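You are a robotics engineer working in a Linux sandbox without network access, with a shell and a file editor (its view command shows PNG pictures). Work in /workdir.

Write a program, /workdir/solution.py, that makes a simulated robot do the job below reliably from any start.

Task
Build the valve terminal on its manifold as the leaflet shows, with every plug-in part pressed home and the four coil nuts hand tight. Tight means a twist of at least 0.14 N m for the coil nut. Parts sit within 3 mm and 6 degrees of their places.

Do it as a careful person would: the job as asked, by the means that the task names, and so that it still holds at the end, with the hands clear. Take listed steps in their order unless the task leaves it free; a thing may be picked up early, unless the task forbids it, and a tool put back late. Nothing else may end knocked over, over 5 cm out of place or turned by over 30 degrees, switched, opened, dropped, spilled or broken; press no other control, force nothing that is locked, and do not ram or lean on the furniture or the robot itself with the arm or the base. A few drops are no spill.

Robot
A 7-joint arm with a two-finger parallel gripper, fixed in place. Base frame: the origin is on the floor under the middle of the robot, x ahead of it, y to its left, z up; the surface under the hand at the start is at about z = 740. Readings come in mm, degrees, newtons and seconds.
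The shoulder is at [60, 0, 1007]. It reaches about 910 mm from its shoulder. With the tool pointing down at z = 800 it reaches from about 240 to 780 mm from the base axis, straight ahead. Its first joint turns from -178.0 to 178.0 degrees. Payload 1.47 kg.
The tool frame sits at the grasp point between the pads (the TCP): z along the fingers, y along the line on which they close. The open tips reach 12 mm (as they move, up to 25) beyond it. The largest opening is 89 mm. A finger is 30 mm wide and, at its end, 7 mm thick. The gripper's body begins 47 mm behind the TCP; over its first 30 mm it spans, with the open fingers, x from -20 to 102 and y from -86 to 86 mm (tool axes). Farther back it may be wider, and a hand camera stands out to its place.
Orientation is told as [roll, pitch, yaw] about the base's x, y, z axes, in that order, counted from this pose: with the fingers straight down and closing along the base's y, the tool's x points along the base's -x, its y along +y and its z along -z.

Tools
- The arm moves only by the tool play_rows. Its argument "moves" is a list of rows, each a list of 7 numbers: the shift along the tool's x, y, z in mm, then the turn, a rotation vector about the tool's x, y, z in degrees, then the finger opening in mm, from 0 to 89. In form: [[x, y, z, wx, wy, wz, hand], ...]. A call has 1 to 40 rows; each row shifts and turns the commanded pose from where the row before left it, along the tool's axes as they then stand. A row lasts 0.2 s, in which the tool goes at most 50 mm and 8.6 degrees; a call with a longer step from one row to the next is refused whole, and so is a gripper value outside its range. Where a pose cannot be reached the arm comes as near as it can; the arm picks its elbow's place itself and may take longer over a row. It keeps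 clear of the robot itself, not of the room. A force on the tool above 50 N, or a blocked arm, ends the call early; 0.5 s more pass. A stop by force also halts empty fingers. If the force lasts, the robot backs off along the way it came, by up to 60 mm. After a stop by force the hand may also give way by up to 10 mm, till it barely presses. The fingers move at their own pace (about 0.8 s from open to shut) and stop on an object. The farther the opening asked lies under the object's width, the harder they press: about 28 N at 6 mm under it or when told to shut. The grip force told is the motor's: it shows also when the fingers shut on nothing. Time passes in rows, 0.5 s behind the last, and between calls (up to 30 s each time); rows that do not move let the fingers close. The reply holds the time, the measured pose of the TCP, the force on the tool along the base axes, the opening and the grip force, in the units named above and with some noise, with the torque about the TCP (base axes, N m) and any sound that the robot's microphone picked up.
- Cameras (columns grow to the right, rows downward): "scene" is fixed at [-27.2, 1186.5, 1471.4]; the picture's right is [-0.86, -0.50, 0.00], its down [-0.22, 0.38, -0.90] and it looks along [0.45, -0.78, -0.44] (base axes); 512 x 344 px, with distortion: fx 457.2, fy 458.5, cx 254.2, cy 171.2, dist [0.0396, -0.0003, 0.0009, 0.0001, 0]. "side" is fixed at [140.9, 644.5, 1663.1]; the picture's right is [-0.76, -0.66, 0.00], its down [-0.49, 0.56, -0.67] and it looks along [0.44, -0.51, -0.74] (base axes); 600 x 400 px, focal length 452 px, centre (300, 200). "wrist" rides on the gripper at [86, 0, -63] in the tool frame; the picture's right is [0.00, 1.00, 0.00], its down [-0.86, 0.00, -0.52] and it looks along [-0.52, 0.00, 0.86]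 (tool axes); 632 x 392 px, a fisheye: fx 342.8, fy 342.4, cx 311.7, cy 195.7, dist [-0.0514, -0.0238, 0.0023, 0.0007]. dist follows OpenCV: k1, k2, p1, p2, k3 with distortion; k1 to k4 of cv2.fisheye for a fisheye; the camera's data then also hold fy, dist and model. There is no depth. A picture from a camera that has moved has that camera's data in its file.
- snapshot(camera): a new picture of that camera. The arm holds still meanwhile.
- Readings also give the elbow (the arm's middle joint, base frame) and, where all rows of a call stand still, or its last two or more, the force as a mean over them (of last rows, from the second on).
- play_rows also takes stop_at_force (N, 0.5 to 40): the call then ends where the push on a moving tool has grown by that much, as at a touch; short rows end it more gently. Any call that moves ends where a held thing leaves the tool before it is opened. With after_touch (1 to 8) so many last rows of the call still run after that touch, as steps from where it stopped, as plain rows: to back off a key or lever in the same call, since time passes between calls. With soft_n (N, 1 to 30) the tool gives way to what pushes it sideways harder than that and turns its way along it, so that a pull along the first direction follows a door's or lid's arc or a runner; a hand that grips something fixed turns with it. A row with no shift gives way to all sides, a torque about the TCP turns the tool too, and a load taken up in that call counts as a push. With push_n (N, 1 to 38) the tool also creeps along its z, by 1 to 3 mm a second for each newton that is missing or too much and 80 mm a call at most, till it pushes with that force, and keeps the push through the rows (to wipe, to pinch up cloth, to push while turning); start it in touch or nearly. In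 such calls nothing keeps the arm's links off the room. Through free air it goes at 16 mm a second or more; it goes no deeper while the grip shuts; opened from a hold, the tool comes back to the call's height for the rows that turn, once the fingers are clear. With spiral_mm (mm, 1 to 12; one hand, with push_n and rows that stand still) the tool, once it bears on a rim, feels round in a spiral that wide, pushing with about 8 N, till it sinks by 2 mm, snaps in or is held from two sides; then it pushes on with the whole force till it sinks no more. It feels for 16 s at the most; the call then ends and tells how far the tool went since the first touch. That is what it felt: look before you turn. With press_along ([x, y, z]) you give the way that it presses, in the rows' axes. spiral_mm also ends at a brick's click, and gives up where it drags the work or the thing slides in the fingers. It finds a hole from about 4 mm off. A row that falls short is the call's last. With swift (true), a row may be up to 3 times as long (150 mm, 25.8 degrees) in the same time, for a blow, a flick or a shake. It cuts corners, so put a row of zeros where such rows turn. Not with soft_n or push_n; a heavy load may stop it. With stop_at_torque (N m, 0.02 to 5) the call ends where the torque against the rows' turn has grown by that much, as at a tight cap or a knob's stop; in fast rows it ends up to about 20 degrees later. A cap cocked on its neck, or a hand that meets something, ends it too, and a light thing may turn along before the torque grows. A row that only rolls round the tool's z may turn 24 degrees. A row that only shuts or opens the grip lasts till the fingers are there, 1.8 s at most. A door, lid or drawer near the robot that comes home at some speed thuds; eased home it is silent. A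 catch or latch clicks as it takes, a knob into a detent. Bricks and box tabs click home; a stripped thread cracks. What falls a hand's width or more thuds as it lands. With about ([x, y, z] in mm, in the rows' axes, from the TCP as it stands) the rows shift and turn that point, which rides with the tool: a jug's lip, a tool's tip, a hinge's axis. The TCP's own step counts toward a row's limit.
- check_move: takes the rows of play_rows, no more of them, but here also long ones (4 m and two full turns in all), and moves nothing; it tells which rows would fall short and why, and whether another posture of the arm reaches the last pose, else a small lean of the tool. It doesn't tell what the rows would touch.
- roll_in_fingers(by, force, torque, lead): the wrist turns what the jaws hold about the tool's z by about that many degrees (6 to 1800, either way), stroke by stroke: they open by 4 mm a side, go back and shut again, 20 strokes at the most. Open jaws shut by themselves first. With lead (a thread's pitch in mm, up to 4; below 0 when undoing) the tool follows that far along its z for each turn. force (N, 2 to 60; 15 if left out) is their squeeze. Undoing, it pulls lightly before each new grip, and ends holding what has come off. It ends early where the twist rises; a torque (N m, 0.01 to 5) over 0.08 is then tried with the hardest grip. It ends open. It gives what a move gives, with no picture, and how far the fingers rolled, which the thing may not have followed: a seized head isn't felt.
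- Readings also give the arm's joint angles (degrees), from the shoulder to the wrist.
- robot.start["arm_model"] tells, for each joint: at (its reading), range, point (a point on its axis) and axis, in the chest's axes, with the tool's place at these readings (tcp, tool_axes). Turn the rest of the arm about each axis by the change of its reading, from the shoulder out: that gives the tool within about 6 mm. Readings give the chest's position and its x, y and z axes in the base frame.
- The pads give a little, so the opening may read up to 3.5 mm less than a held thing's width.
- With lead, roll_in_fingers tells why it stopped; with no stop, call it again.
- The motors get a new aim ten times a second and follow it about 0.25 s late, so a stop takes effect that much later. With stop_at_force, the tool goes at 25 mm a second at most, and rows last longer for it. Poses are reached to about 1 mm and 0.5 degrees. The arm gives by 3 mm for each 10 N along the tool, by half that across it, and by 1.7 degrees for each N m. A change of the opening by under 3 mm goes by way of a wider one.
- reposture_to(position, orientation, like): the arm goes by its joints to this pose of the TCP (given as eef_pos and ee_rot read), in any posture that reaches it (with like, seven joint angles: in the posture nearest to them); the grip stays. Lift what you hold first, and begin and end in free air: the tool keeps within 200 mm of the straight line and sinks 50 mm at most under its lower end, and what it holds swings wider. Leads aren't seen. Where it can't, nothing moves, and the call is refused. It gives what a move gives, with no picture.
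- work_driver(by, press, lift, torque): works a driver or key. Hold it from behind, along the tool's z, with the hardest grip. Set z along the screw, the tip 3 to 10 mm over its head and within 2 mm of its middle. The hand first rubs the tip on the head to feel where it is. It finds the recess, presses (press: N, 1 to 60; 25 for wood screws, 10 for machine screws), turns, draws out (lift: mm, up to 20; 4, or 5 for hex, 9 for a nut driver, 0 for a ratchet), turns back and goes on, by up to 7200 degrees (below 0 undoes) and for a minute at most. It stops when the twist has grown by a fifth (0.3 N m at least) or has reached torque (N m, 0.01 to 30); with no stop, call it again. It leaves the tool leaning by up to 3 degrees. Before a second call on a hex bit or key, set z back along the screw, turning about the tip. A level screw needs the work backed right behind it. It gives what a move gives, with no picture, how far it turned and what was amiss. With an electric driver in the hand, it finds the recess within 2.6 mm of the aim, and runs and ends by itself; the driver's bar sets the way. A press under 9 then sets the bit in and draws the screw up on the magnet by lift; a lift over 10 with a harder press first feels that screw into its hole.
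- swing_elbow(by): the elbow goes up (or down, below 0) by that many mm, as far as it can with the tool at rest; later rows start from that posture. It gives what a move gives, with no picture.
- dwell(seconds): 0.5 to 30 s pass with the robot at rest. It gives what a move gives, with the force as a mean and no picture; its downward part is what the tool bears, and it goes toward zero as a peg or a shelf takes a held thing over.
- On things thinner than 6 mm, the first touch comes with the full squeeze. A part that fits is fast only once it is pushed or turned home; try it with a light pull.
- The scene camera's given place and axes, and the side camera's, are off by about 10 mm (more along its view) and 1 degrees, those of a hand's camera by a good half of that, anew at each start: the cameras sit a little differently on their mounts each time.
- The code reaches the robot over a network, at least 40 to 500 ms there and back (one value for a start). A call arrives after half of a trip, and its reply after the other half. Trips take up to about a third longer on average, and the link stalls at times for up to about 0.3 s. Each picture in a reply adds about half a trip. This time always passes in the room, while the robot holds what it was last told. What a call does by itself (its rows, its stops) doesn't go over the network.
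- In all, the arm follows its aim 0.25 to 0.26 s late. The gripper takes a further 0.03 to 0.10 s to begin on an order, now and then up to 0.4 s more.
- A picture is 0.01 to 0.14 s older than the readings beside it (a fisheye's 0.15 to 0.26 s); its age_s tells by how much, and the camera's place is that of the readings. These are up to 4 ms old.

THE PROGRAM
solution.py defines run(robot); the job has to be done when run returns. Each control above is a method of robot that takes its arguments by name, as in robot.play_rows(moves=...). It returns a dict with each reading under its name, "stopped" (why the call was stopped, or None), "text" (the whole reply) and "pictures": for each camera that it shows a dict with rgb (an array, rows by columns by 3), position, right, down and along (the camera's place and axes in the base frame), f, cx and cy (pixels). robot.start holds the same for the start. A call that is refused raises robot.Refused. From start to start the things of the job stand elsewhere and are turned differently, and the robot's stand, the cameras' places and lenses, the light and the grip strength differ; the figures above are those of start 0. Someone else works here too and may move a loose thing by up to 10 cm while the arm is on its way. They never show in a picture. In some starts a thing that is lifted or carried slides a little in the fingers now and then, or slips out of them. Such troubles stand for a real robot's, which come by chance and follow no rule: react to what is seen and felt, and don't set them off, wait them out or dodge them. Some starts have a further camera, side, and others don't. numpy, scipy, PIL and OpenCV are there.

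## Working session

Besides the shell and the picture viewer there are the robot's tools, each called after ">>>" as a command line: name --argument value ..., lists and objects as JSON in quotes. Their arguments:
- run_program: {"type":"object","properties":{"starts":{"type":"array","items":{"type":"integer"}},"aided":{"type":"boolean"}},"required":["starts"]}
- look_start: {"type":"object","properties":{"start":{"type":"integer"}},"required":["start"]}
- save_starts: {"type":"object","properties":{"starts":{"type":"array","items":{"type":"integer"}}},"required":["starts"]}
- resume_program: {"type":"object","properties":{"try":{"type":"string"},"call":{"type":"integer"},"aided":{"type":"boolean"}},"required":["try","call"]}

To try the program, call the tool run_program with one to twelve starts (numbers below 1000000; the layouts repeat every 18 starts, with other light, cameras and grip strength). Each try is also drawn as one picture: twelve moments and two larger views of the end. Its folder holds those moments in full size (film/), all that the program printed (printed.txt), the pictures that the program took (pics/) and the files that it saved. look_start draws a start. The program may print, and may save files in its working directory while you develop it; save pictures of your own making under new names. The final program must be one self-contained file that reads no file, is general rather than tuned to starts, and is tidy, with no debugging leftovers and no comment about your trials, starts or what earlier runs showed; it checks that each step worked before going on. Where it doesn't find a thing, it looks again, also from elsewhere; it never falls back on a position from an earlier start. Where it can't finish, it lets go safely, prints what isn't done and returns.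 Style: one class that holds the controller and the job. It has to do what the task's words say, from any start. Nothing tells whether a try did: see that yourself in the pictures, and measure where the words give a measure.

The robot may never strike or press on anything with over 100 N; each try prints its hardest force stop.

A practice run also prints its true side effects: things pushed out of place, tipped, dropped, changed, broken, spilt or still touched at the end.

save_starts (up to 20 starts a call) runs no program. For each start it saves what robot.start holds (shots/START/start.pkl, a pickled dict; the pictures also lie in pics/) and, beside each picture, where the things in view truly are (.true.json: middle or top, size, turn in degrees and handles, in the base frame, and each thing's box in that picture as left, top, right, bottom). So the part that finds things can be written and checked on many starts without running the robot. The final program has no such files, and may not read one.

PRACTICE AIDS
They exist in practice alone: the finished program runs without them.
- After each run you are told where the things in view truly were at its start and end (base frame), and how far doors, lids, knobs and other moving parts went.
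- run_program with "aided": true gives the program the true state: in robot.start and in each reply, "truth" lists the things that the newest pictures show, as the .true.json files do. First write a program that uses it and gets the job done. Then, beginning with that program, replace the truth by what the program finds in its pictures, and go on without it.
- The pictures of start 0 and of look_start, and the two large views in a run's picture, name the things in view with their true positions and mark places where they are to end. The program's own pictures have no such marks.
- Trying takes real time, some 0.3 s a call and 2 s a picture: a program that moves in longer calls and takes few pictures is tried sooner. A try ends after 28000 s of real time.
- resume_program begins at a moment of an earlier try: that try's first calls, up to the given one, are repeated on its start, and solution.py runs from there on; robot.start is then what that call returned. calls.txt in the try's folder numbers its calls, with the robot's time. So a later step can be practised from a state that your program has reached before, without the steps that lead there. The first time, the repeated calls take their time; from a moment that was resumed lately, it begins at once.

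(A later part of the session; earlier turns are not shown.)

```bash
cd /workdir; ls runs | tail -8; grep -n "nut ====" runs/014_start10/log.txt | head -3; n=$(grep -n "nut ====" runs/014_start10/log.txt | head -1 | cut -d: -f1); sed -n "$n,$((n+95))p" runs/014_start10/log.txt | cut -c1-230
```

```text
012_start5
012_start54
012_start72
012_start90
013_start108
014_start0
014_start10
014_start12
566: 424    696  > build_in nut ========
753: 598    982  > build_in nut ========
1000: 832   1356  > build_in nut ========
 424    696  > build_in nut ========
 424    696   > plan_grasps 
 424    696   < plan_grasps 487 cpu 0.7
 424    696   > pick 
 424    696    > reachable_grasp 
 425    696    < reachable_grasp nut [109. -40.   6.] cost 0.3 lean 0 tilt 0 twist 170 w 22/40 hold [ 0.   0.  29.4] cpu 0.1
 426    701    . {'moves': 9} [642.9, 144.7, 840.3] [0.1, -0.1, -176.2] F [-0.16, 0.08, -0.34] Tz -0.01 w 49.6 0.1  
 426    701    > confirm nut [109. -40.   6.]
 427    701     picture 66
 427    701    < confirm True met 0.85 rate 43 moved [ 0.6 -0.3  0. ] ERR [ 0.9 -0.7  0.3] yaw 0.0 tilt 0/0 cpu 0.3
 428    703    . {'moves': 2} [643.3, 144.2, 840.3] [0.1, -0.1, -176.2] F [0.6, -0.6, 0.1] Tz -0.01 w 39.6 0.1  
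 429    704    . {'moves': 2} [643.7, 143.3, 840.3] [0.1, -0.1, -176.1] F [0.2, 0.5, -0.7] Tz 0.01 w 39.6 0.0  
 430    708    . {'moves': 4, 'stop_at_force': 6} [643.3, 144.3, 770.4] [0.1, -0.2, -176.2] F [0.5, -0.4, -0.6] Tz 0.03 w 39.6 0.1  
 431    709    . {'moves': 2} [643.3, 144.3, 770.6] [0.1, -0.1, -176.2] F [-0.1, 0.14, 0.21] Tz 0.02 w 21.5 21.7  
 432    711    . {'moves': 4} [644.2, 143.9, 785.4] [0.1, -0.1, -176.2] F [0.7, -0.4, -0.4] Tz -0.01 w 21.5 21.7  
 432    711   > bring_over 
 434    718    . {'moves': 33} [550.9, 277.0, 905.8] [0.0, 0.1, 15.0] F [-0.05, -0.15, -0.22] Tz -0.02 w 21.5 21.6  
 434    718    > look_in_hand 
 435    718     picture 67
 435    718    < look_in_hand True met 0.53 moved [-0.1  0.   0.1] pitch 0.3 new ERR [-0.6 -0.1  0.4] yaw 0.0 tilt 1/0 old ERR [-0.7 -0.2  0.5] yaw 0.0 tilt 0/0 cpu 0.1
 436    720    . {'moves': 2} [550.9, 277.0, 905.8] [0.0, 0.1, 15.0] F [0.0, -0.6, -0.7] Tz 0.03 w 21.5 21.7  
 437    722    . {'moves': 2, 'stop_at_force': 3} [549.0, 277.9, 867.3] [0.1, -0.3, 15.0] F [-0.2, -0.5, 0.7] Tz 0.01 w 21.5 21.8  
 438    723    . {'moves': 2} [549.5, 275.4, 862.7] [0.1, -0.3, 15.0] F [0.5, 0.3, 0.0] Tz 0.01 w 21.5 21.6  
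 439    724    . {'moves': 2} [549.3, 275.6, 862.7] [-0.3, -0.5, 15.0] F [0.4, 1.2, -0.8] Tz 0.03 w 21.5 22.4  
 439    724   > start_nut 
 440    726    . {'moves': 6, 'push_n': 3} [549.0, 276.0, 860.2] [-0.3, -0.5, 15.0] F [-0.95, -0.3, 1.71] Tz -0.03 w 21.5 22.3  
 441    735    . {'moves': 40, 'push_n': 3, 'stop_at_torque': 0.1} [549.1, 276.0, 858.5] [0.0, -0.4, 55.2] F [1.9, 1.7, 2.9] Tz 0.02 w 21.2 22.0  
 442    736    . {'moves': 1, 'push_n': 3, 'stop_at_torque': 0.1} [549.1, 276.0, 858.5] [0.0, -0.4, 55.2] F [1.9, 2.7, 1.9] Tz 0.02 w 21.2 21.8  
 442    736   > tighten 
 443    737    . {'moves': 2} [549.4, 276.1, 857.5] [0.0, -0.4, 55.2] F [0.39, 0.25, 0.55] Tz 0.0 w 33.7 0.1  
 444    738    . {'moves': 2} [548.2, 275.5, 861.7] [0.0, -0.5, 55.2] F [-0.3, 0.1, -0.5] Tz 0.03 w 33.7 0.1  
 445    742    . {'moves': 16} [548.8, 275.3, 861.9] [0.1, -0.2, 14.6] F [-0.25, 0.37, -0.11] Tz 0.02 w 33.7 0.0  
 446    743    . {'moves': 2} [548.4, 275.0, 851.7] [0.1, -0.2, 14.6] F [0.3, -0.1, -0.4] Tz -0.01 w 33.7 0.0  
 447    744    . {'moves': 2} [549.3, 276.0, 853.1] [-0.1, 0.2, 14.1] F [0.5, 0.5, -0.2] Tz 0.04 w 33.7 0.1  
 448    745    . {'moves': 2} [549.4, 275.9, 853.1] [-0.1, 0.2, 14.1] F [0.01, -0.28, 0.09] Tz 0.0 w 22.3 8.5  
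 449    750    . {'moves': 17, 'push_n': 3, 'stop_at_torque': 0.07} [549.1, 275.9, 851.5] [-0.2, 0.2, 44.1] F [-0.66, -1.06, 2.27] Tz -0.07 w 22.3 8.5  
 450    751    . {'moves': 2} [548.8, 276.1, 849.5] [-0.2, 0.2, 44.1] F [-0.2, -0.17, 0.45] Tz -0.02 w 34.5 0.1  
 451    752    . {'moves': 2} [548.9, 275.9, 854.7] [-0.2, 0.1, 44.1] F [0.5, -0.1, -0.8] Tz -0.02 w 34.5 0.1  
 452    756    . {'moves': 17} [548.7, 276.3, 854.2] [-0.3, 0.3, 14.5] F [0.22, -0.06, -0.09] Tz 0.01 w 34.5 0.1  
 453    757    . {'moves': 2} [549.4, 275.8, 853.4] [-0.3, 0.3, 14.4] F [-0.2, 0.3, -0.1] Tz 0.0 w 34.5 0.0  
 454    759    . {'moves': 2} [549.1, 275.9, 853.5] [-0.1, -0.2, 14.4] F [-0.15, 0.28, 0.16] Tz -0.02 w 22.3 8.4  
 455    763    . {'moves': 17, 'push_n': 3, 'stop_at_torque': 0.07} [549.2, 275.6, 851.8] [0.2, -0.1, 44.1] F [-1.48, 0.15, 3.27] Tz 0.03 w 22.3 8.3  
 456    765    . {'moves': 2} [549.2, 275.6, 851.8] [0.2, -0.1, 44.0] F [0.13, 0.21, -0.03] Tz 0.01 w 34.4 0.1  
 457    766    . {'moves': 2} [549.2, 275.7, 854.4] [0.2, -0.1, 44.6] F [0.0, 0.4, 0.2] Tz 0.0 w 34.4 0.1  
 458    770    . {'moves': 17} [549.3, 275.0, 854.9] [0.0, 0.0, 14.3] F [0.23, 0.09, -0.15] Tz -0.01 w 34.4 0.1  
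 459    771    . {'moves': 2} [549.7, 275.4, 851.2] [0.0, 0.0, 14.2] F [-0.1, -0.1, -0.1] Tz 0.0 w 34.4 0.0  
 460    772    . {'moves': 2} [549.3, 276.1, 852.8] [0.0, 0.0, 14.8] F [0.5, 0.0, -0.1] Tz 0.03 w 34.4 0.1  
 461    773    . {'moves': 2} [548.6, 275.5, 852.9] [0.0, 0.0, 14.2] F [-0.2, 0.1, -0.1] Tz 0.01 w 34.4 0.0  
 462    774    . {'moves': 2} [548.6, 275.5, 852.8] [0.0, 0.0, 14.2] F [-0.4, 0.2, -0.6] Tz 0.02 w 34.4 0.1  
 463    776    . {'moves': 2} [549.2, 275.8, 852.5] [0.0, 0.0, 14.7] F [-0.6, 0.2, 0.2] Tz 0.01 w 34.4 0.1  
 464    777    . {'moves': 2} [549.2, 275.7, 852.7] [0.0, 0.0, 14.7] F [0.12, -0.04, -0.15] Tz 0.0 w 22.1 9.0  
 465    782    . {'moves': 17, 'push_n': 3, 'stop_at_torque': 0.07} [549.4, 275.8, 850.4] [-0.2, 0.0, 44.5] F [-0.99, -0.38, 2.76] Tz -0.05 w 22.1 8.2  {'heard': 'pop'}
 466    783    . {'moves': 2} [549.5, 275.7, 849.7] [-0.2, 0.0, 44.6] F [-0.33, -0.12, 0.58] Tz -0.07 w 34.3 0.1  
 467    784    . {'moves': 2} [549.7, 276.1, 853.6] [-0.2, 0.0, 44.6] F [-0.6, 1.1, 0.2] Tz -0.01 w 34.3 0.0  
 468    788    . {'moves': 17} [549.3, 276.0, 853.3] [-0.1, 0.1, 14.6] F [-0.11, 0.0, 0.06] Tz -0.01 w 34.3 0.1  
 469    790    . {'moves': 2} [550.0, 275.1, 851.3] [-0.1, 0.1, 14.5] F [0.1, -0.5, 0.9] Tz -0.01 w 34.3 0.0  
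 470    791    . {'moves': 2} [548.9, 276.8, 854.0] [-0.1, 0.1, 14.6] F [-0.8, 0.0, -0.3] Tz -0.03 w 34.3 0.0  
 471    792    . {'moves': 2} [548.8, 275.0, 853.0] [0.6, -0.2, 14.5] F [0.2, -0.5, -0.5] Tz 0.02 w 34.3 0.0  
 472    793    . {'moves': 2} [549.4, 276.2, 853.3] [-0.1, 0.1, 14.5] F [-0.4, 0.2, -0.4] Tz -0.01 w 34.3 0.0  
 473    794    . {'moves': 2} [548.6, 275.2, 852.5] [-0.1, 0.1, 14.5] F [-0.1, 0.3, -1.1] Tz -0.01 w 34.3 0.3  
 474    796    . {'moves': 2} [548.6, 275.4, 852.6] [-0.1, 0.1, 14.2] F [-0.08, 0.22, -0.22] Tz -0.01 w 22.1 9.1  
 475    800    . {'moves': 17, 'push_n': 3, 'stop_at_torque': 0.07} [548.7, 275.1, 850.7] [0.0, -0.1, 44.0] F [-0.01, 0.53, 2.65] Tz 0.0 w 22.1 8.2  {'heard': 'snap'}
 476    802    . {'moves': 2} [548.8, 275.2, 849.3] [0.0, 0.2, 44.3] F [0.32, 0.29, 0.54] Tz -0.01 w 33.8 0.0  
 477    803    . {'moves': 2} [548.9, 275.4, 853.8] [0.0, 0.1, 44.4] F [0.7, -0.7, -0.4] Tz -0.02 w 33.8 0.0  
 478    807    . {'moves': 17} [548.4, 275.6, 853.8] [-0.2, -0.1, 14.3] F [-0.02, 0.01, 0.2] Tz 0.03 w 33.8 0.1  
 479    808    . {'moves': 2} [549.0, 276.0, 853.7] [-0.2, -0.1, 14.3] F [0.4, -0.3, -0.5] Tz 0.01 w 33.8 0.1  
 480    809    . {'moves': 2} [549.1, 275.5, 853.7] [-0.2, -0.1, 14.3] F [0.17, -0.68, -0.11] Tz 0.01 w 22.1 9.0  
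 481    814    . {'moves': 17, 'push_n': 3, 'stop_at_torque': 0.07} [549.0, 275.6, 851.7] [-0.2, 0.1, 44.2] F [0.08, -0.86, 2.85] Tz 0.02 w 22.1 8.0  
 482    815    . {'moves': 2} [549.1, 275.5, 850.7] [-0.3, 0.1, 44.2] F [-0.03, -0.21, 0.83] Tz 0.02 w 33.7 0.0  
 483    816    . {'moves': 2} [548.6, 275.4, 854.4] [-0.3, 0.0, 44.2] F [0.5, 0.3, 1.2] Tz 0.02 w 33.7 0.0  
 484    820    . {'moves': 17} [549.0, 275.4, 854.7] [-0.1, -0.2, 14.6] F [0.0, 0.19, -0.05] Tz 0.0 w 33.7 0.1  
 485    822    . {'moves': 2} [548.7, 276.4, 850.8] [-0.1, -0.2, 14.5] F [0.5, 0.2, 0.5] Tz 0.0 w 33.7 0.1  
 486    823    . {'moves': 2} [549.5, 276.1, 853.2] [0.1, 0.0, 14.2] F [-0.7, -0.8, 0.3] Tz 0.02 w 33.7 0.1  
 487    824    . {'moves': 2} [548.9, 275.3, 853.4] [0.1, -0.1, 14.2] F [0.0, -0.2, 0.3] Tz 0.02 w 33.7 0.1  
 488    825    . {'moves': 2} [548.4, 276.3, 852.1] [-0.1, 0.4, 14.7] F [-0.6, 0.0, 0.5] Tz 0.03 w 33.7 0.1  
 489    826    . {'moves': 2} [549.7, 274.4, 853.2] [0.1, -0.1, 14.2] F [-0.8, -0.4, -0.1] Tz -0.01 w 33.7 0.0  
 490    827    . {'moves': 2} [549.4, 275.0, 853.2] [0.3, 0.0, 14.2] F [-0.33, 1.23, 0.03] Tz 0.02 w 22.0 8.5  {'heard': 'pop'}
 491    829    . {'moves': 17, 'push_n': 3, 'stop_at_torque': 0.07} [549.8, 274.6, 850.4] [0.0, -0.1, -37.7] F [1.1, 0.7, -0.2] Tz -0.01 w 21.8 7.7 STOP stopped in row 4: the torque grew by the amount asked; the commanded pose is 
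 492    830    . {'moves': 2} [550.2, 274.8, 851.8] [0.0, -0.1, -37.8] F [0.11, 0.17, -0.14] Tz -0.01 w 34.1 0.1  
 493    831    . {'moves': 2} [550.1, 274.9, 855.3] [0.0, -0.1, -37.8] F [-0.2, 0.5, -0.1] Tz 0.0 w 34.1 0.0  
 494    833    . {'moves': 7} [549.6, 274.6, 855.2] [0.1, -0.2, -130.7] F [-0.07, 0.28, 0.13] Tz -0.06 w 34.1 0.0  
 495    834    . {'moves': 2} [549.0, 275.4, 853.9] [0.0, -0.2, -130.7] F [-0.2, -0.1, 0.1] Tz -0.01 w 34.1 0.1  
 496    836    . {'moves': 2} [549.7, 275.8, 852.7] [0.1, 0.3, -130.7] F [-0.4, -0.5, -0.5] Tz 0.02 w 34.1 0.0  
 497    837    . {'moves': 2} [549.7, 275.8, 852.6] [0.0, -0.2, -130.2] F [-0.3, -1.4, -0.4] Tz 0.0 w 34.1 0.0  
 498    838    . {'moves': 2} [548.3, 275.8, 853.4] [0.0, -0.2, -130.7] F [0.0, 0.9, 0.1] Tz 0.02 w 34.1 0.2  
 499    839    . {'moves': 2} [549.0, 275.2, 853.4] [0.1, 0.3, -130.7] F [-1.3, -0.4, -0.4] Tz 0.02 w 34.1 0.2  
 500    840    . {'moves': 2} [549.0, 275.3, 853.3] [0.1, 0.3, -130.7] F [0.01, 0.07, -0.03] Tz 0.05 w 21.3 21.6  
 501    848    . {'moves': 38, 'stop_at_torque': 0.19} [549.5, 275.5, 853.2] [0.0, 0.3, -162.8] F [0.0, 0.0, 0.2] Tz -0.01 w 21.5 22.4 STOP stopped in row 24: the torque grew by the amount asked; the commanded pose is now the meas
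 502    849    . {'moves': 2} [549.5, 275.5, 853.2] [0.0, 0.3, -162.8] F [-0.37, -0.13, -0.2] Tz -0.01 w 33.6 0.0  
 503    850    . {'moves': 2} [549.2, 275.6, 857.5] [0.0, 0.3, -162.8] F [0.7, -0.1, 0.5] Tz -0.01 w 33.6 0.0  
 504    853    . {'moves': 10} [549.2, 275.5, 857.4] [0.1, -0.4, 14.4] F [-0.09, 0.0, 0.34] Tz 0.02 w 33.6 0.1  
 505    854    . {'moves': 2} [548.8, 275.9, 853.0] [-0.1, 0.0, 14.4] F [-0.3, 0.1, -0.4] Tz 0.01 w 33.6 0.0  
 506    856    . {'moves': 2} [548.9, 275.4, 853.1] [-0.1, 0.0, 14.4] F [0.29, -0.54, 0.1] Tz -0.02 w 21.7 7.8  
 507    857    . {'moves': 17, 'push_n': 3, 'stop_at_torque': 0.07} [548.5, 275.7, 851.8] [-0.3, 0.0, -13.3] F [-0.2, -0.6, 0.2] Tz 0.04 w 21.7 9.3 STOP stopped in row 2: the torque grew by the amount asked; the commanded pose is 
 508    858    . {'moves': 2} [548.4, 275.7, 851.8] [-0.3, 0.0, -13.3] F [0.03, -0.18, 0.21] Tz 0.0 w 33.8 0.1  
 509    860    . {'moves': 2} [548.8, 276.1, 856.2] [-0.3, 0.0, -13.3] F [-0.6, 0.8, 0.4] Tz 0.02 w 33.8 0.0  
```

```bash
cd /workdir; for s in 0 12 10; do echo == $s; grep -n -E "slipped|thud|< look_in_hand" runs/014_start$s/log.txt | cut -c1-200 | grep -v "moved \[ *-\?[01]\.[0-9]* *-\?0\.[0-9]* *-\?[01]\.[0-9]* *\]" | head -14; done; grep "< inspect" runs/014_start10/log.txt | cut -c1-150
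```

```text
== 0
263: 207    342    !! park RuntimeError('it slipped out of the fingers')
264: 207    342   !! build_in RuntimeError('it slipped out of the fingers')
378: 342    569    < look_in_hand True met 0.62 moved [-5.1  0.1 14.4] pitch -0.3 new ERR [0.6 0.1 0.2] yaw 97.0 tilt 90/90 old ERR [ 0.6 -0.7 15.5] yaw 96.9 tilt 90/90 cpu 0.2
446: 391    646    !! park RuntimeError('it slipped out of the fingers')
447: 391    646   !! build_in RuntimeError('it slipped out of the fingers')
== 12
183: 152    241    . {'moves': 22} [648.5, 281.4, 877.5] [0.9, 12.1, -117.5] F [1.8, -2.2, 0.4] Tz 0.03 w 0.0 20.8 STOP stopped in row 10: the held thing left the tool; the commanded pose is now the m
184: 152    241    !! bring_over RuntimeError('it slipped out of the fingers')
185: 152    241   !! build_in RuntimeError('it slipped out of the fingers')
475: 379    600    < look_in_hand True met 0.72 moved [-1.  -0.   3.2] pitch -2.2 new ERR [-0.3 -0.4 -0.7] yaw -0.1 tilt 2/3 old ERR [ 0.7 -0.4  2.5] yaw -0.1 tilt 0/3 cpu 0.1
516: 408    645    < look_in_hand True met 0.66 moved [-1.3 -0.   3. ] pitch -1.6 new ERR [-1.2 -0.2 -1.7] yaw 0.1 tilt 2/2 old ERR [ 0.1 -0.2  1.3] yaw 0.1 tilt 0/2 cpu 0.1
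777: 638   1038    < look_in_hand True met 0.85 moved [-1.9  0.   3.1] pitch -2.2 new ERR [ 1.8 -0.6 -1.7] yaw 0.0 tilt 2/1 old ERR [-0.1 -0.2  1.4] yaw 0.0 tilt 1/1 cpu 0.1
1179:1018   1740    !! bring_over RuntimeError('it slipped out of the fingers')
1180:1018   1740   !! build_in RuntimeError('it slipped out of the fingers')
1245:1089   1852    !! pick RuntimeError('it slipped out of the fingers')
1246:1089   1852   !! build_in RuntimeError('it slipped out of the fingers')
== 10
369: 281    441    < look_in_hand True met 0.67 moved [-2.  -0.   1.8] pitch -0.8 new ERR [-1.9  0.4 -1.4] yaw -0.1 tilt 1/0 old ERR [0.1 0.4 0.4] yaw -0.1 tilt 0/0 cpu 0.2
1281:1086   1846    < look_in_hand True met 0.35 moved [-3.   0.  -4.1] pitch -2.8 new ERR [ 4.4  0.7 -4.3] yaw 0.0 tilt 3/2 old ERR [-1.  -0.2  4. ] yaw 0.0 tilt 0/2 cpu 0.1
1301:1100   1884    < look_in_hand True met 0.42 moved [-5. -0. -5.] pitch -10.3 new ERR [8.  1.8 2.2] yaw 0.0 tilt 10/0 old ERR [ 2.4  0.4 -1.9] yaw 0.0 tilt 0/0 cpu 0.1
1403:1200   2049    < look_in_hand True met 0.61 moved [-7.9  0.  -5.9] pitch -4.7 new ERR [ 7.6  2.1 -5.9] yaw 0.0 tilt 5/0 old ERR [-0.   0.   0.2] yaw 0.0 tilt 0/0 cpu 0.1
1423:1214   2087    < look_in_hand True met 0.52 moved [ 3.1 -0.  -6. ] pitch -4.5 new ERR [ 4.2  1.3 -4.2] yaw 0.0 tilt 4/1 old ERR [7.7 1.9 1.6] yaw 0.0 tilt 0/1 cpu 0.1
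1460:1240   2142    < look_in_hand True met 0.56 moved [-8.1 -0.  -6.1] pitch -4.4 new ERR [ 7.6  1.7 -5.5] yaw 0.0 tilt 4/0 old ERR [-0.2 -0.4  0.4] yaw 0.0 tilt 0/0 cpu 0.1
  84    130   < inspect [-0.2 -0.4] met 0.81 ERR [ 0.1 -0.2  0.2] yaw -0.0 tilt 0/0 cpu 0.3
 112    172   < inspect [0.3 0.2] met 0.83 ERR [ 0.  -0.2  0.2] yaw -0.0 tilt 0/0 cpu 0.3
 135    211   < inspect [-0.5  0.1] met 0.75 ERR [ 0.1 -0.2 -0.3] yaw -0.0 tilt 0/0 cpu 0.3
 163    259   < inspect [0.2 0.5] met 0.70 ERR [ 0.  -0.2 -0.4] yaw -0.0 tilt 0/0 cpu 0.3
 217    341   < inspect [0.6 0.1] met 0.79 ERR [-0.  -0.2 -0.4] yaw -0.0 tilt 0/0 cpu 0.3
 267    416   < inspect [-0.5  0.2] met 0.80 ERR [-0.1 -0.2 -0.4] yaw -0.0 tilt 0/0 cpu 0.4
 296    466   < inspect [-0.6 -0.1] met 0.90 ERR [-0.4 -0.3  0.1] yaw -0.0 tilt 0/0 cpu 0.3
 350    558   < inspect [0.4 0.1] met 0.84 ERR [ 0.6 -0.3  0.1] yaw -0.0 tilt 0/0 cpu 0.2
 378    610   < inspect [0.1 0.1] met 0.84 ERR [ 0.5 -0.3  0.1] yaw -0.0 tilt 0/0 cpu 0.2
 424    696   < inspect [ 0.1 -0.3] met 0.84 ERR [0.5 0.7 0.1] yaw -0.0 tilt 0/0 cpu 0.2
```

```bash
cd /workdir; sed -n '245,264p;432,447p' runs/014_start0/log.txt | cut -c1-220; echo; sed -n '1170,1180p;1236,1246p' runs/014_start12/log.txt | cut -c1-220; cat runs/014_start12/printed.txt | head -30
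```

```text
 193    317   > pick 
 193    317    > reachable_grasp 
 194    317    < reachable_grasp red valve [105. 493.  27.] cost 6.2 lean 30 tilt 30 twist 190 w 64/82 hold [ 0.   6.6 29.4] cpu 0.1
 195    323    . {'moves': 21} [663.3, 495.4, 830.2] [0.1, 29.9, -130.2] F [0.15, -0.02, -0.47] Tz -0.01 w 81.5 0.0  
 195    323    > confirm red valve [105. 493.  27.]
 196    323     picture 36
 196    323    < confirm True met 0.83 rate 50 moved [ 0.2 -0.   0. ] ERR [-0.1  0.1 -0.3] yaw -0.4 tilt 0/0 cpu 0.2
 197    325    . {'moves': 2} [685.8, 521.5, 830.7] [0.0, 30.0, -130.5] F [-0.1, 0.5, 0.6] Tz -0.02 w 81.5 0.1  
 198    326    . {'moves': 2} [684.2, 522.4, 830.4] [0.0, 30.0, -130.5] F [-0.7, -0.2, 0.4] Tz 0.0 w 81.5 0.1  
 199    327    . {'moves': 2} [684.2, 522.5, 830.5] [0.0, 30.0, -130.5] F [0.1, -0.9, 0.3] Tz 0.02 w 81.5 0.0  
 200    328    . {'moves': 2} [684.8, 521.4, 830.3] [0.0, 30.0, -130.0] F [0.5, -0.6, -0.3] Tz 0.05 w 81.5 0.0  
 201    329    . {'moves': 2} [684.2, 522.3, 830.0] [0.0, 30.0, -130.5] F [-0.2, -0.7, 0.4] Tz 0.0 w 81.5 0.1  
 202    333    . {'moves': 3, 'stop_at_force': 6} [685.5, 521.6, 770.0] [0.0, 30.0, -130.5] F [0.0, 0.2, 0.3] Tz -0.01 w 81.5 0.0  
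 203    335    . {'moves': 2} [685.3, 521.9, 770.4] [-0.1, 30.0, -130.5] F [-0.01, -0.04, 0.21] Tz -0.02 w 64.1 28.2  
 204    336    . {'moves': 4} [685.5, 522.0, 784.8] [-0.1, 30.0, -130.5] F [1.3, -0.3, -0.9] Tz -0.01 w 64.1 28.1  
 204    336   > bring_over 
 204    336   > park 
 207    342    . {'moves': 24} [399.4, 458.0, 842.1] [-0.1, 30.0, 149.8] F [-0.1, 0.9, -0.7] Tz 0.0 w 0.0 20.6 STOP stopped in row 22: the held thing left the tool; the commanded pose is now the measured on {'stopped in 
 207    342    !! park RuntimeError('it slipped out of the fingers')
 207    342   !! build_in RuntimeError('it slipped out of the fingers')
 380    633    . {'moves': 3, 'stop_at_force': 6} [370.4, 472.6, 769.0] [-0.1, -22.5, -9.8] F [-0.4, 0.1, -0.2] Tz 0.0 w 81.6 0.0  
 381    634    . {'moves': 2} [370.4, 472.7, 769.2] [-0.1, -22.5, -9.9] F [0.04, 0.14, -0.32] Tz 0.0 w 64.3 27.6  
 382    636    . {'moves': 4} [370.7, 472.2, 783.8] [-0.1, -22.5, -9.9] F [0.7, -0.3, -0.1] Tz -0.01 w 64.3 27.4  
 382    636   > bring_over 
 382    636   > park 
 385    639    . {'moves': 9} [371.1, 472.6, 839.5] [-0.1, -22.5, -9.9] F [0.01, -0.08, -1.09] Tz 0.01 w 64.3 27.9  
 385    639    > look_in_hand 
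 386    639     picture 82
 386    639    < look_in_hand True met 0.61 moved [-0.2  0.2  0.3] pitch 0.5 new ERR [ 0.1 -0.   0.4] yaw -125.0 tilt 89/90 old ERR [-0.2 -0.2  0.6] yaw -124.9 tilt 90/90 cpu 0.1
 387    640    . {'moves': 2} [369.8, 472.5, 820.3] [0.0, -23.2, -10.0] F [-0.5, -0.5, -1.3] Tz 0.02 w 64.3 27.4  
 388    642    . {'moves': 2} [371.5, 472.3, 819.6] [-0.1, -23.2, -10.0] F [-1.2, 0.2, -0.9] Tz -0.02 w 64.3 27.9  
 389    643    . {'moves': 2} [371.1, 472.7, 819.3] [0.0, -22.4, -10.0] F [0.0, 0.1, -1.4] Tz -0.01 w 64.3 28.0  
 390    644    . {'moves': 2} [371.1, 472.7, 818.9] [-0.1, -23.2, -9.9] F [1.1, -0.1, -1.4] Tz -0.03 w 64.3 28.1  
 391    646    . {'moves': 2, 'stop_at_force': 3} [370.8, 471.6, 791.4] [-0.2, -23.1, -10.0] F [1.1, -0.4, 0.7] Tz -0.01 w 0.1 19.5 STOP stopped in row 1: the held thing left the tool; the commanded pose is now the measu
 391    646    !! park RuntimeError('it slipped out of the fingers')
 391    646   !! build_in RuntimeError('it slipped out of the fingers')

1010   1727    . {'moves': 2} [353.0, -314.7, 839.4] [-0.2, -0.1, -89.8] F [0.3, -0.2, -0.2] Tz 0.0 w 39.8 0.0  
1011   1728    . {'moves': 2} [353.7, -314.1, 839.4] [0.2, 0.3, -90.3] F [0.1, -0.2, 0.1] Tz 0.01 w 39.8 0.0  
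1012   1729    . {'moves': 2} [352.9, -314.6, 839.2] [-0.2, -0.1, -89.8] F [0.0, 0.5, 1.0] Tz -0.01 w 39.8 0.2  
1013   1730    . {'moves': 2} [353.2, -314.1, 839.2] [0.2, -0.1, -90.0] F [-0.7, 0.6, 0.5] Tz -0.02 w 39.8 0.0  
1014   1734    . {'moves': 4, 'stop_at_force': 6} [353.2, -314.4, 770.3] [0.1, 0.0, -89.6] F [0.0, -0.8, 0.2] Tz 0.01 w 39.8 0.1  
1015   1735    . {'moves': 2} [353.3, -314.4, 770.3] [0.1, 0.0, -89.6] F [-0.02, -0.09, 0.21] Tz 0.01 w 22.3 28.6  
1016   1737    . {'moves': 4} [352.9, -315.3, 784.2] [0.1, 0.0, -89.6] F [-0.4, 0.3, -0.4] Tz 0.03 w 22.3 27.5  
1016   1737   > bring_over 
1018   1740    . {'moves': 19} [478.9, -181.5, 877.5] [-0.4, 0.0, -58.0] F [-0.7, 0.2, 0.2] Tz 0.01 w 0.0 22.5 STOP stopped in row 10: the held thing left the tool; the commanded pose is now the measured on {'stopped in 
1018   1740    !! bring_over RuntimeError('it slipped out of the fingers')
1018   1740   !! build_in RuntimeError('it slipped out of the fingers')
1081   1839    < confirm True met 0.76 rate 49 moved [ 0.   0.9 -0. ] ERR [ 0.2  0.1 -0.1] yaw 0.0 tilt 0/180 cpu 0.3
1082   1841    . {'moves': 2} [348.4, -309.9, 838.9] [0.0, 0.1, -77.0] F [-0.1, -1.1, 0.6] Tz 0.0 w 40.1 0.1  
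1083   1842    . {'moves': 2} [349.0, -309.0, 839.0] [0.0, 0.1, -77.0] F [0.8, 0.3, -1.4] Tz -0.01 w 40.1 0.0  
1084   1843    . {'moves': 2} [349.1, -310.3, 840.2] [0.0, 0.1, -77.0] F [-0.1, 0.8, 0.0] Tz -0.03 w 40.1 0.0  
1085   1844    . {'moves': 2} [349.0, -310.3, 839.2] [0.0, 0.1, -77.5] F [0.9, -0.2, -0.5] Tz 0.04 w 40.1 0.1  
1086   1845    . {'moves': 2} [349.5, -310.0, 839.2] [-0.1, -0.3, -77.2] F [0.9, 0.5, 1.1] Tz 0.03 w 40.1 0.1  
1087   1849    . {'moves': 4, 'stop_at_force': 6} [348.4, -309.6, 768.8] [-0.1, -0.3, -77.2] F [-0.6, -0.5, 0.3] Tz -0.02 w 40.1 0.1  
1088   1850    . {'moves': 2} [348.5, -309.7, 768.9] [-0.4, 0.1, -77.2] F [-0.16, 0.01, -0.13] Tz 0.0 w 22.0 27.7  
1089   1852    . {'moves': 4} [348.3, -309.6, 784.6] [-0.3, 0.1, -77.2] F [0.0, 0.4, 0.3] Tz -0.02 w 0.0 23.0  
1089   1852    !! pick RuntimeError('it slipped out of the fingers')
1089   1852   !! build_in RuntimeError('it slipped out of the fingers')
green valve: it slipped out of the fingers
nut: the nut does not get tight
nut: it did not catch the thread
nut: it did not catch the thread
nut: it did not catch the thread
nut: it did not catch the thread
nut: it does not sit in its place
nut: it slipped out of the fingers
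nut: it slipped out of the fingers
nut: it did not catch the thread
Stopped, as the nut could not be built in. Not done: nut, nut, nut, nut, silencer, silencer, gauge.
time 1997 cpu 76 MB 398 pics 150
```

```bash
cd /workdir; cp job.py job_old.py; cp plan.py plan_old.py; cat t17.py; grep -h -o "w [0-9.]* 2[0-9.]*\|w [0-9.]* 3[0-9.]*" runs/014_start*/log.txt | awk '{print int($3)}' | sort -n | uniq -c | tr '\n' ' '; grep -n "'stop_at_force': 1.5" runs/014_start*/log.txt | cut -c1-200 | head
```

```text
from od import *
import sys
T=make_thing
exec(open('job.py').read())
t=time.time(); [holds_of(k) for k in PARTS]; print('holds',time.time()-t,{k:np.bincount(holds_of(k)[1]).tolist() for k in PARTS})
for i in map(int,sys.argv[1:]):
    man,_=layout(i,[]); gain,fs=pickle.load(open('fix.pkl','rb'))[i]
    j=ValveTerminal.__new__(ValveTerminal); j.manifold=man; j.furnishings=[T(s,p) for (s,_),p in zip(FURNISHINGS,fs)]; j.built=[]
    j.loose=[T(PARTS[k],p,k) for k,p in pickle.load(open(f'v/found{i}.pkl','rb'))]; out=[]; t=time.time()
    for k,place in STEPS:
        goal=man@pose_of(place=place); g2=shifted(goal,5*UP) if k=='nut' else goal; msg=''
        for n in range(5):
            c=[p for p in j.loose if p.kind==k]
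            if not c: break
            gs=j.plan_grasps(c,g2)
            if not gs: msg+=' NONE'; break
            g=gs[0]; j.loose=[q for q in j.loose if q is not g.part]; ter=j.terrain(); cost=placing(ter,g,g2)[0]
            if g.cost>2 or msg: msg+=f' c{g.cost:.1f} l{angle(g.hold[:3,2],-UP):.0f} t{angle(g.tool[:3,2],-UP):.0f} w{g.width}/{g.opening}'
            if np.isfinite(cost): break
            cost,pose=parking(ter,g,open_spots(ter,man,g.tool[:3,3])[0]); j.loose.append(T(g.part.shape,pose,k)); msg+=f' P{cost:.1f}/{angle(pose[:3,2],UP):.0f}'
        j.built.append(T(PARTS[k],goal,k))
        if msg: out.append(k[:6]+msg)
    print(i,round(time.time()-t),'; '.join(out))
      4 20     159 21     130 22       3 23       4 25       6 26     218 27     137 28 runs/014_start0/log.txt:385: 349    580    . {'moves': 10, 'stop_at_force': 1.5} [365.8, 482.1, 784.0] [0.0, 22.9, -90.1] F [-0.8, 0.5, 0.4] Tz -0.05 w 63.7 26.2 STOP stopped in row 6: the force on th
runs/014_start0/log.txt:414: 369    618    . {'moves': 9, 'stop_at_force': 1.5} [371.1, 473.2, 768.1] [0.0, -22.2, -10.3] F [0.2, -0.6, 0.0] Tz -0.01 w 64.5 27.7 STOP stopped in row 4: the force on th
runs/014_start0/log.txt:549: 492    816    . {'moves': 9, 'stop_at_force': 1.5} [364.9, 484.4, 769.4] [0.2, -22.2, 89.6] F [0.3, -0.7, 0.1] Tz 0.03 w 64.2 27.4 STOP stopped in row 8: the force on the 
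runs/014_start0/log.txt:579: 513    845    . {'moves': 9, 'stop_at_force': 1.5} [365.1, 481.1, 768.9] [-0.2, -21.2, 90.2] F [0.1, 0.5, 0.1] Tz 0.02 w 63.8 28.2 STOP stopped in row 6: the force on the 
runs/014_start0/log.txt:610: 535    874    . {'moves': 9, 'stop_at_force': 1.5} [363.4, 482.1, 767.5] [-0.1, -22.4, 90.1] F [-0.3, 0.2, 0.7] Tz -0.01 w 64.2 27.7 STOP stopped in row 6: the force on th
runs/014_start0/log.txt:641: 557    904    . {'moves': 10, 'stop_at_force': 1.5} [364.0, 482.0, 769.1] [-0.1, -22.1, 90.1] F [0.8, -0.6, -0.8] Tz 0.01 w 63.8 28.3 STOP stopped in row 7: the force on t
runs/014_start0/log.txt:674: 581    936    . {'moves': 9, 'stop_at_force': 1.5} [364.6, 482.1, 769.6] [0.0, -22.0, 90.0] F [1.4, 0.4, -0.8] Tz 0.01 w 63.8 28.2 STOP stopped in row 6: the force on the 
runs/014_start10/log.txt:234: 188    300    . {'moves': 10, 'stop_at_force': 1.5} [377.6, 240.2, 773.0] [0.0, 16.2, -60.1] F [1.2, 0.1, 0.6] Tz 0.02 w 22.0 22.3 STOP stopped in row 6: the force on the
runs/014_start10/log.txt:306: 239    374    . {'moves': 9, 'stop_at_force': 1.5} [347.8, 303.8, 771.6] [0.0, 15.9, 179.9] F [0.3, 0.8, -0.1] Tz -0.02 w 21.9 21.3 STOP stopped in row 4: the force on th
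runs/014_start12/log.txt:260: 233    371    . {'moves': 9, 'stop_at_force': 1.5} [363.2, 463.0, 776.0] [-0.1, 8.6, -179.7] F [0.5, -0.3, 0.5] Tz -0.02 w 21.7 27.6 STOP stopped in row 7: the force on t
```

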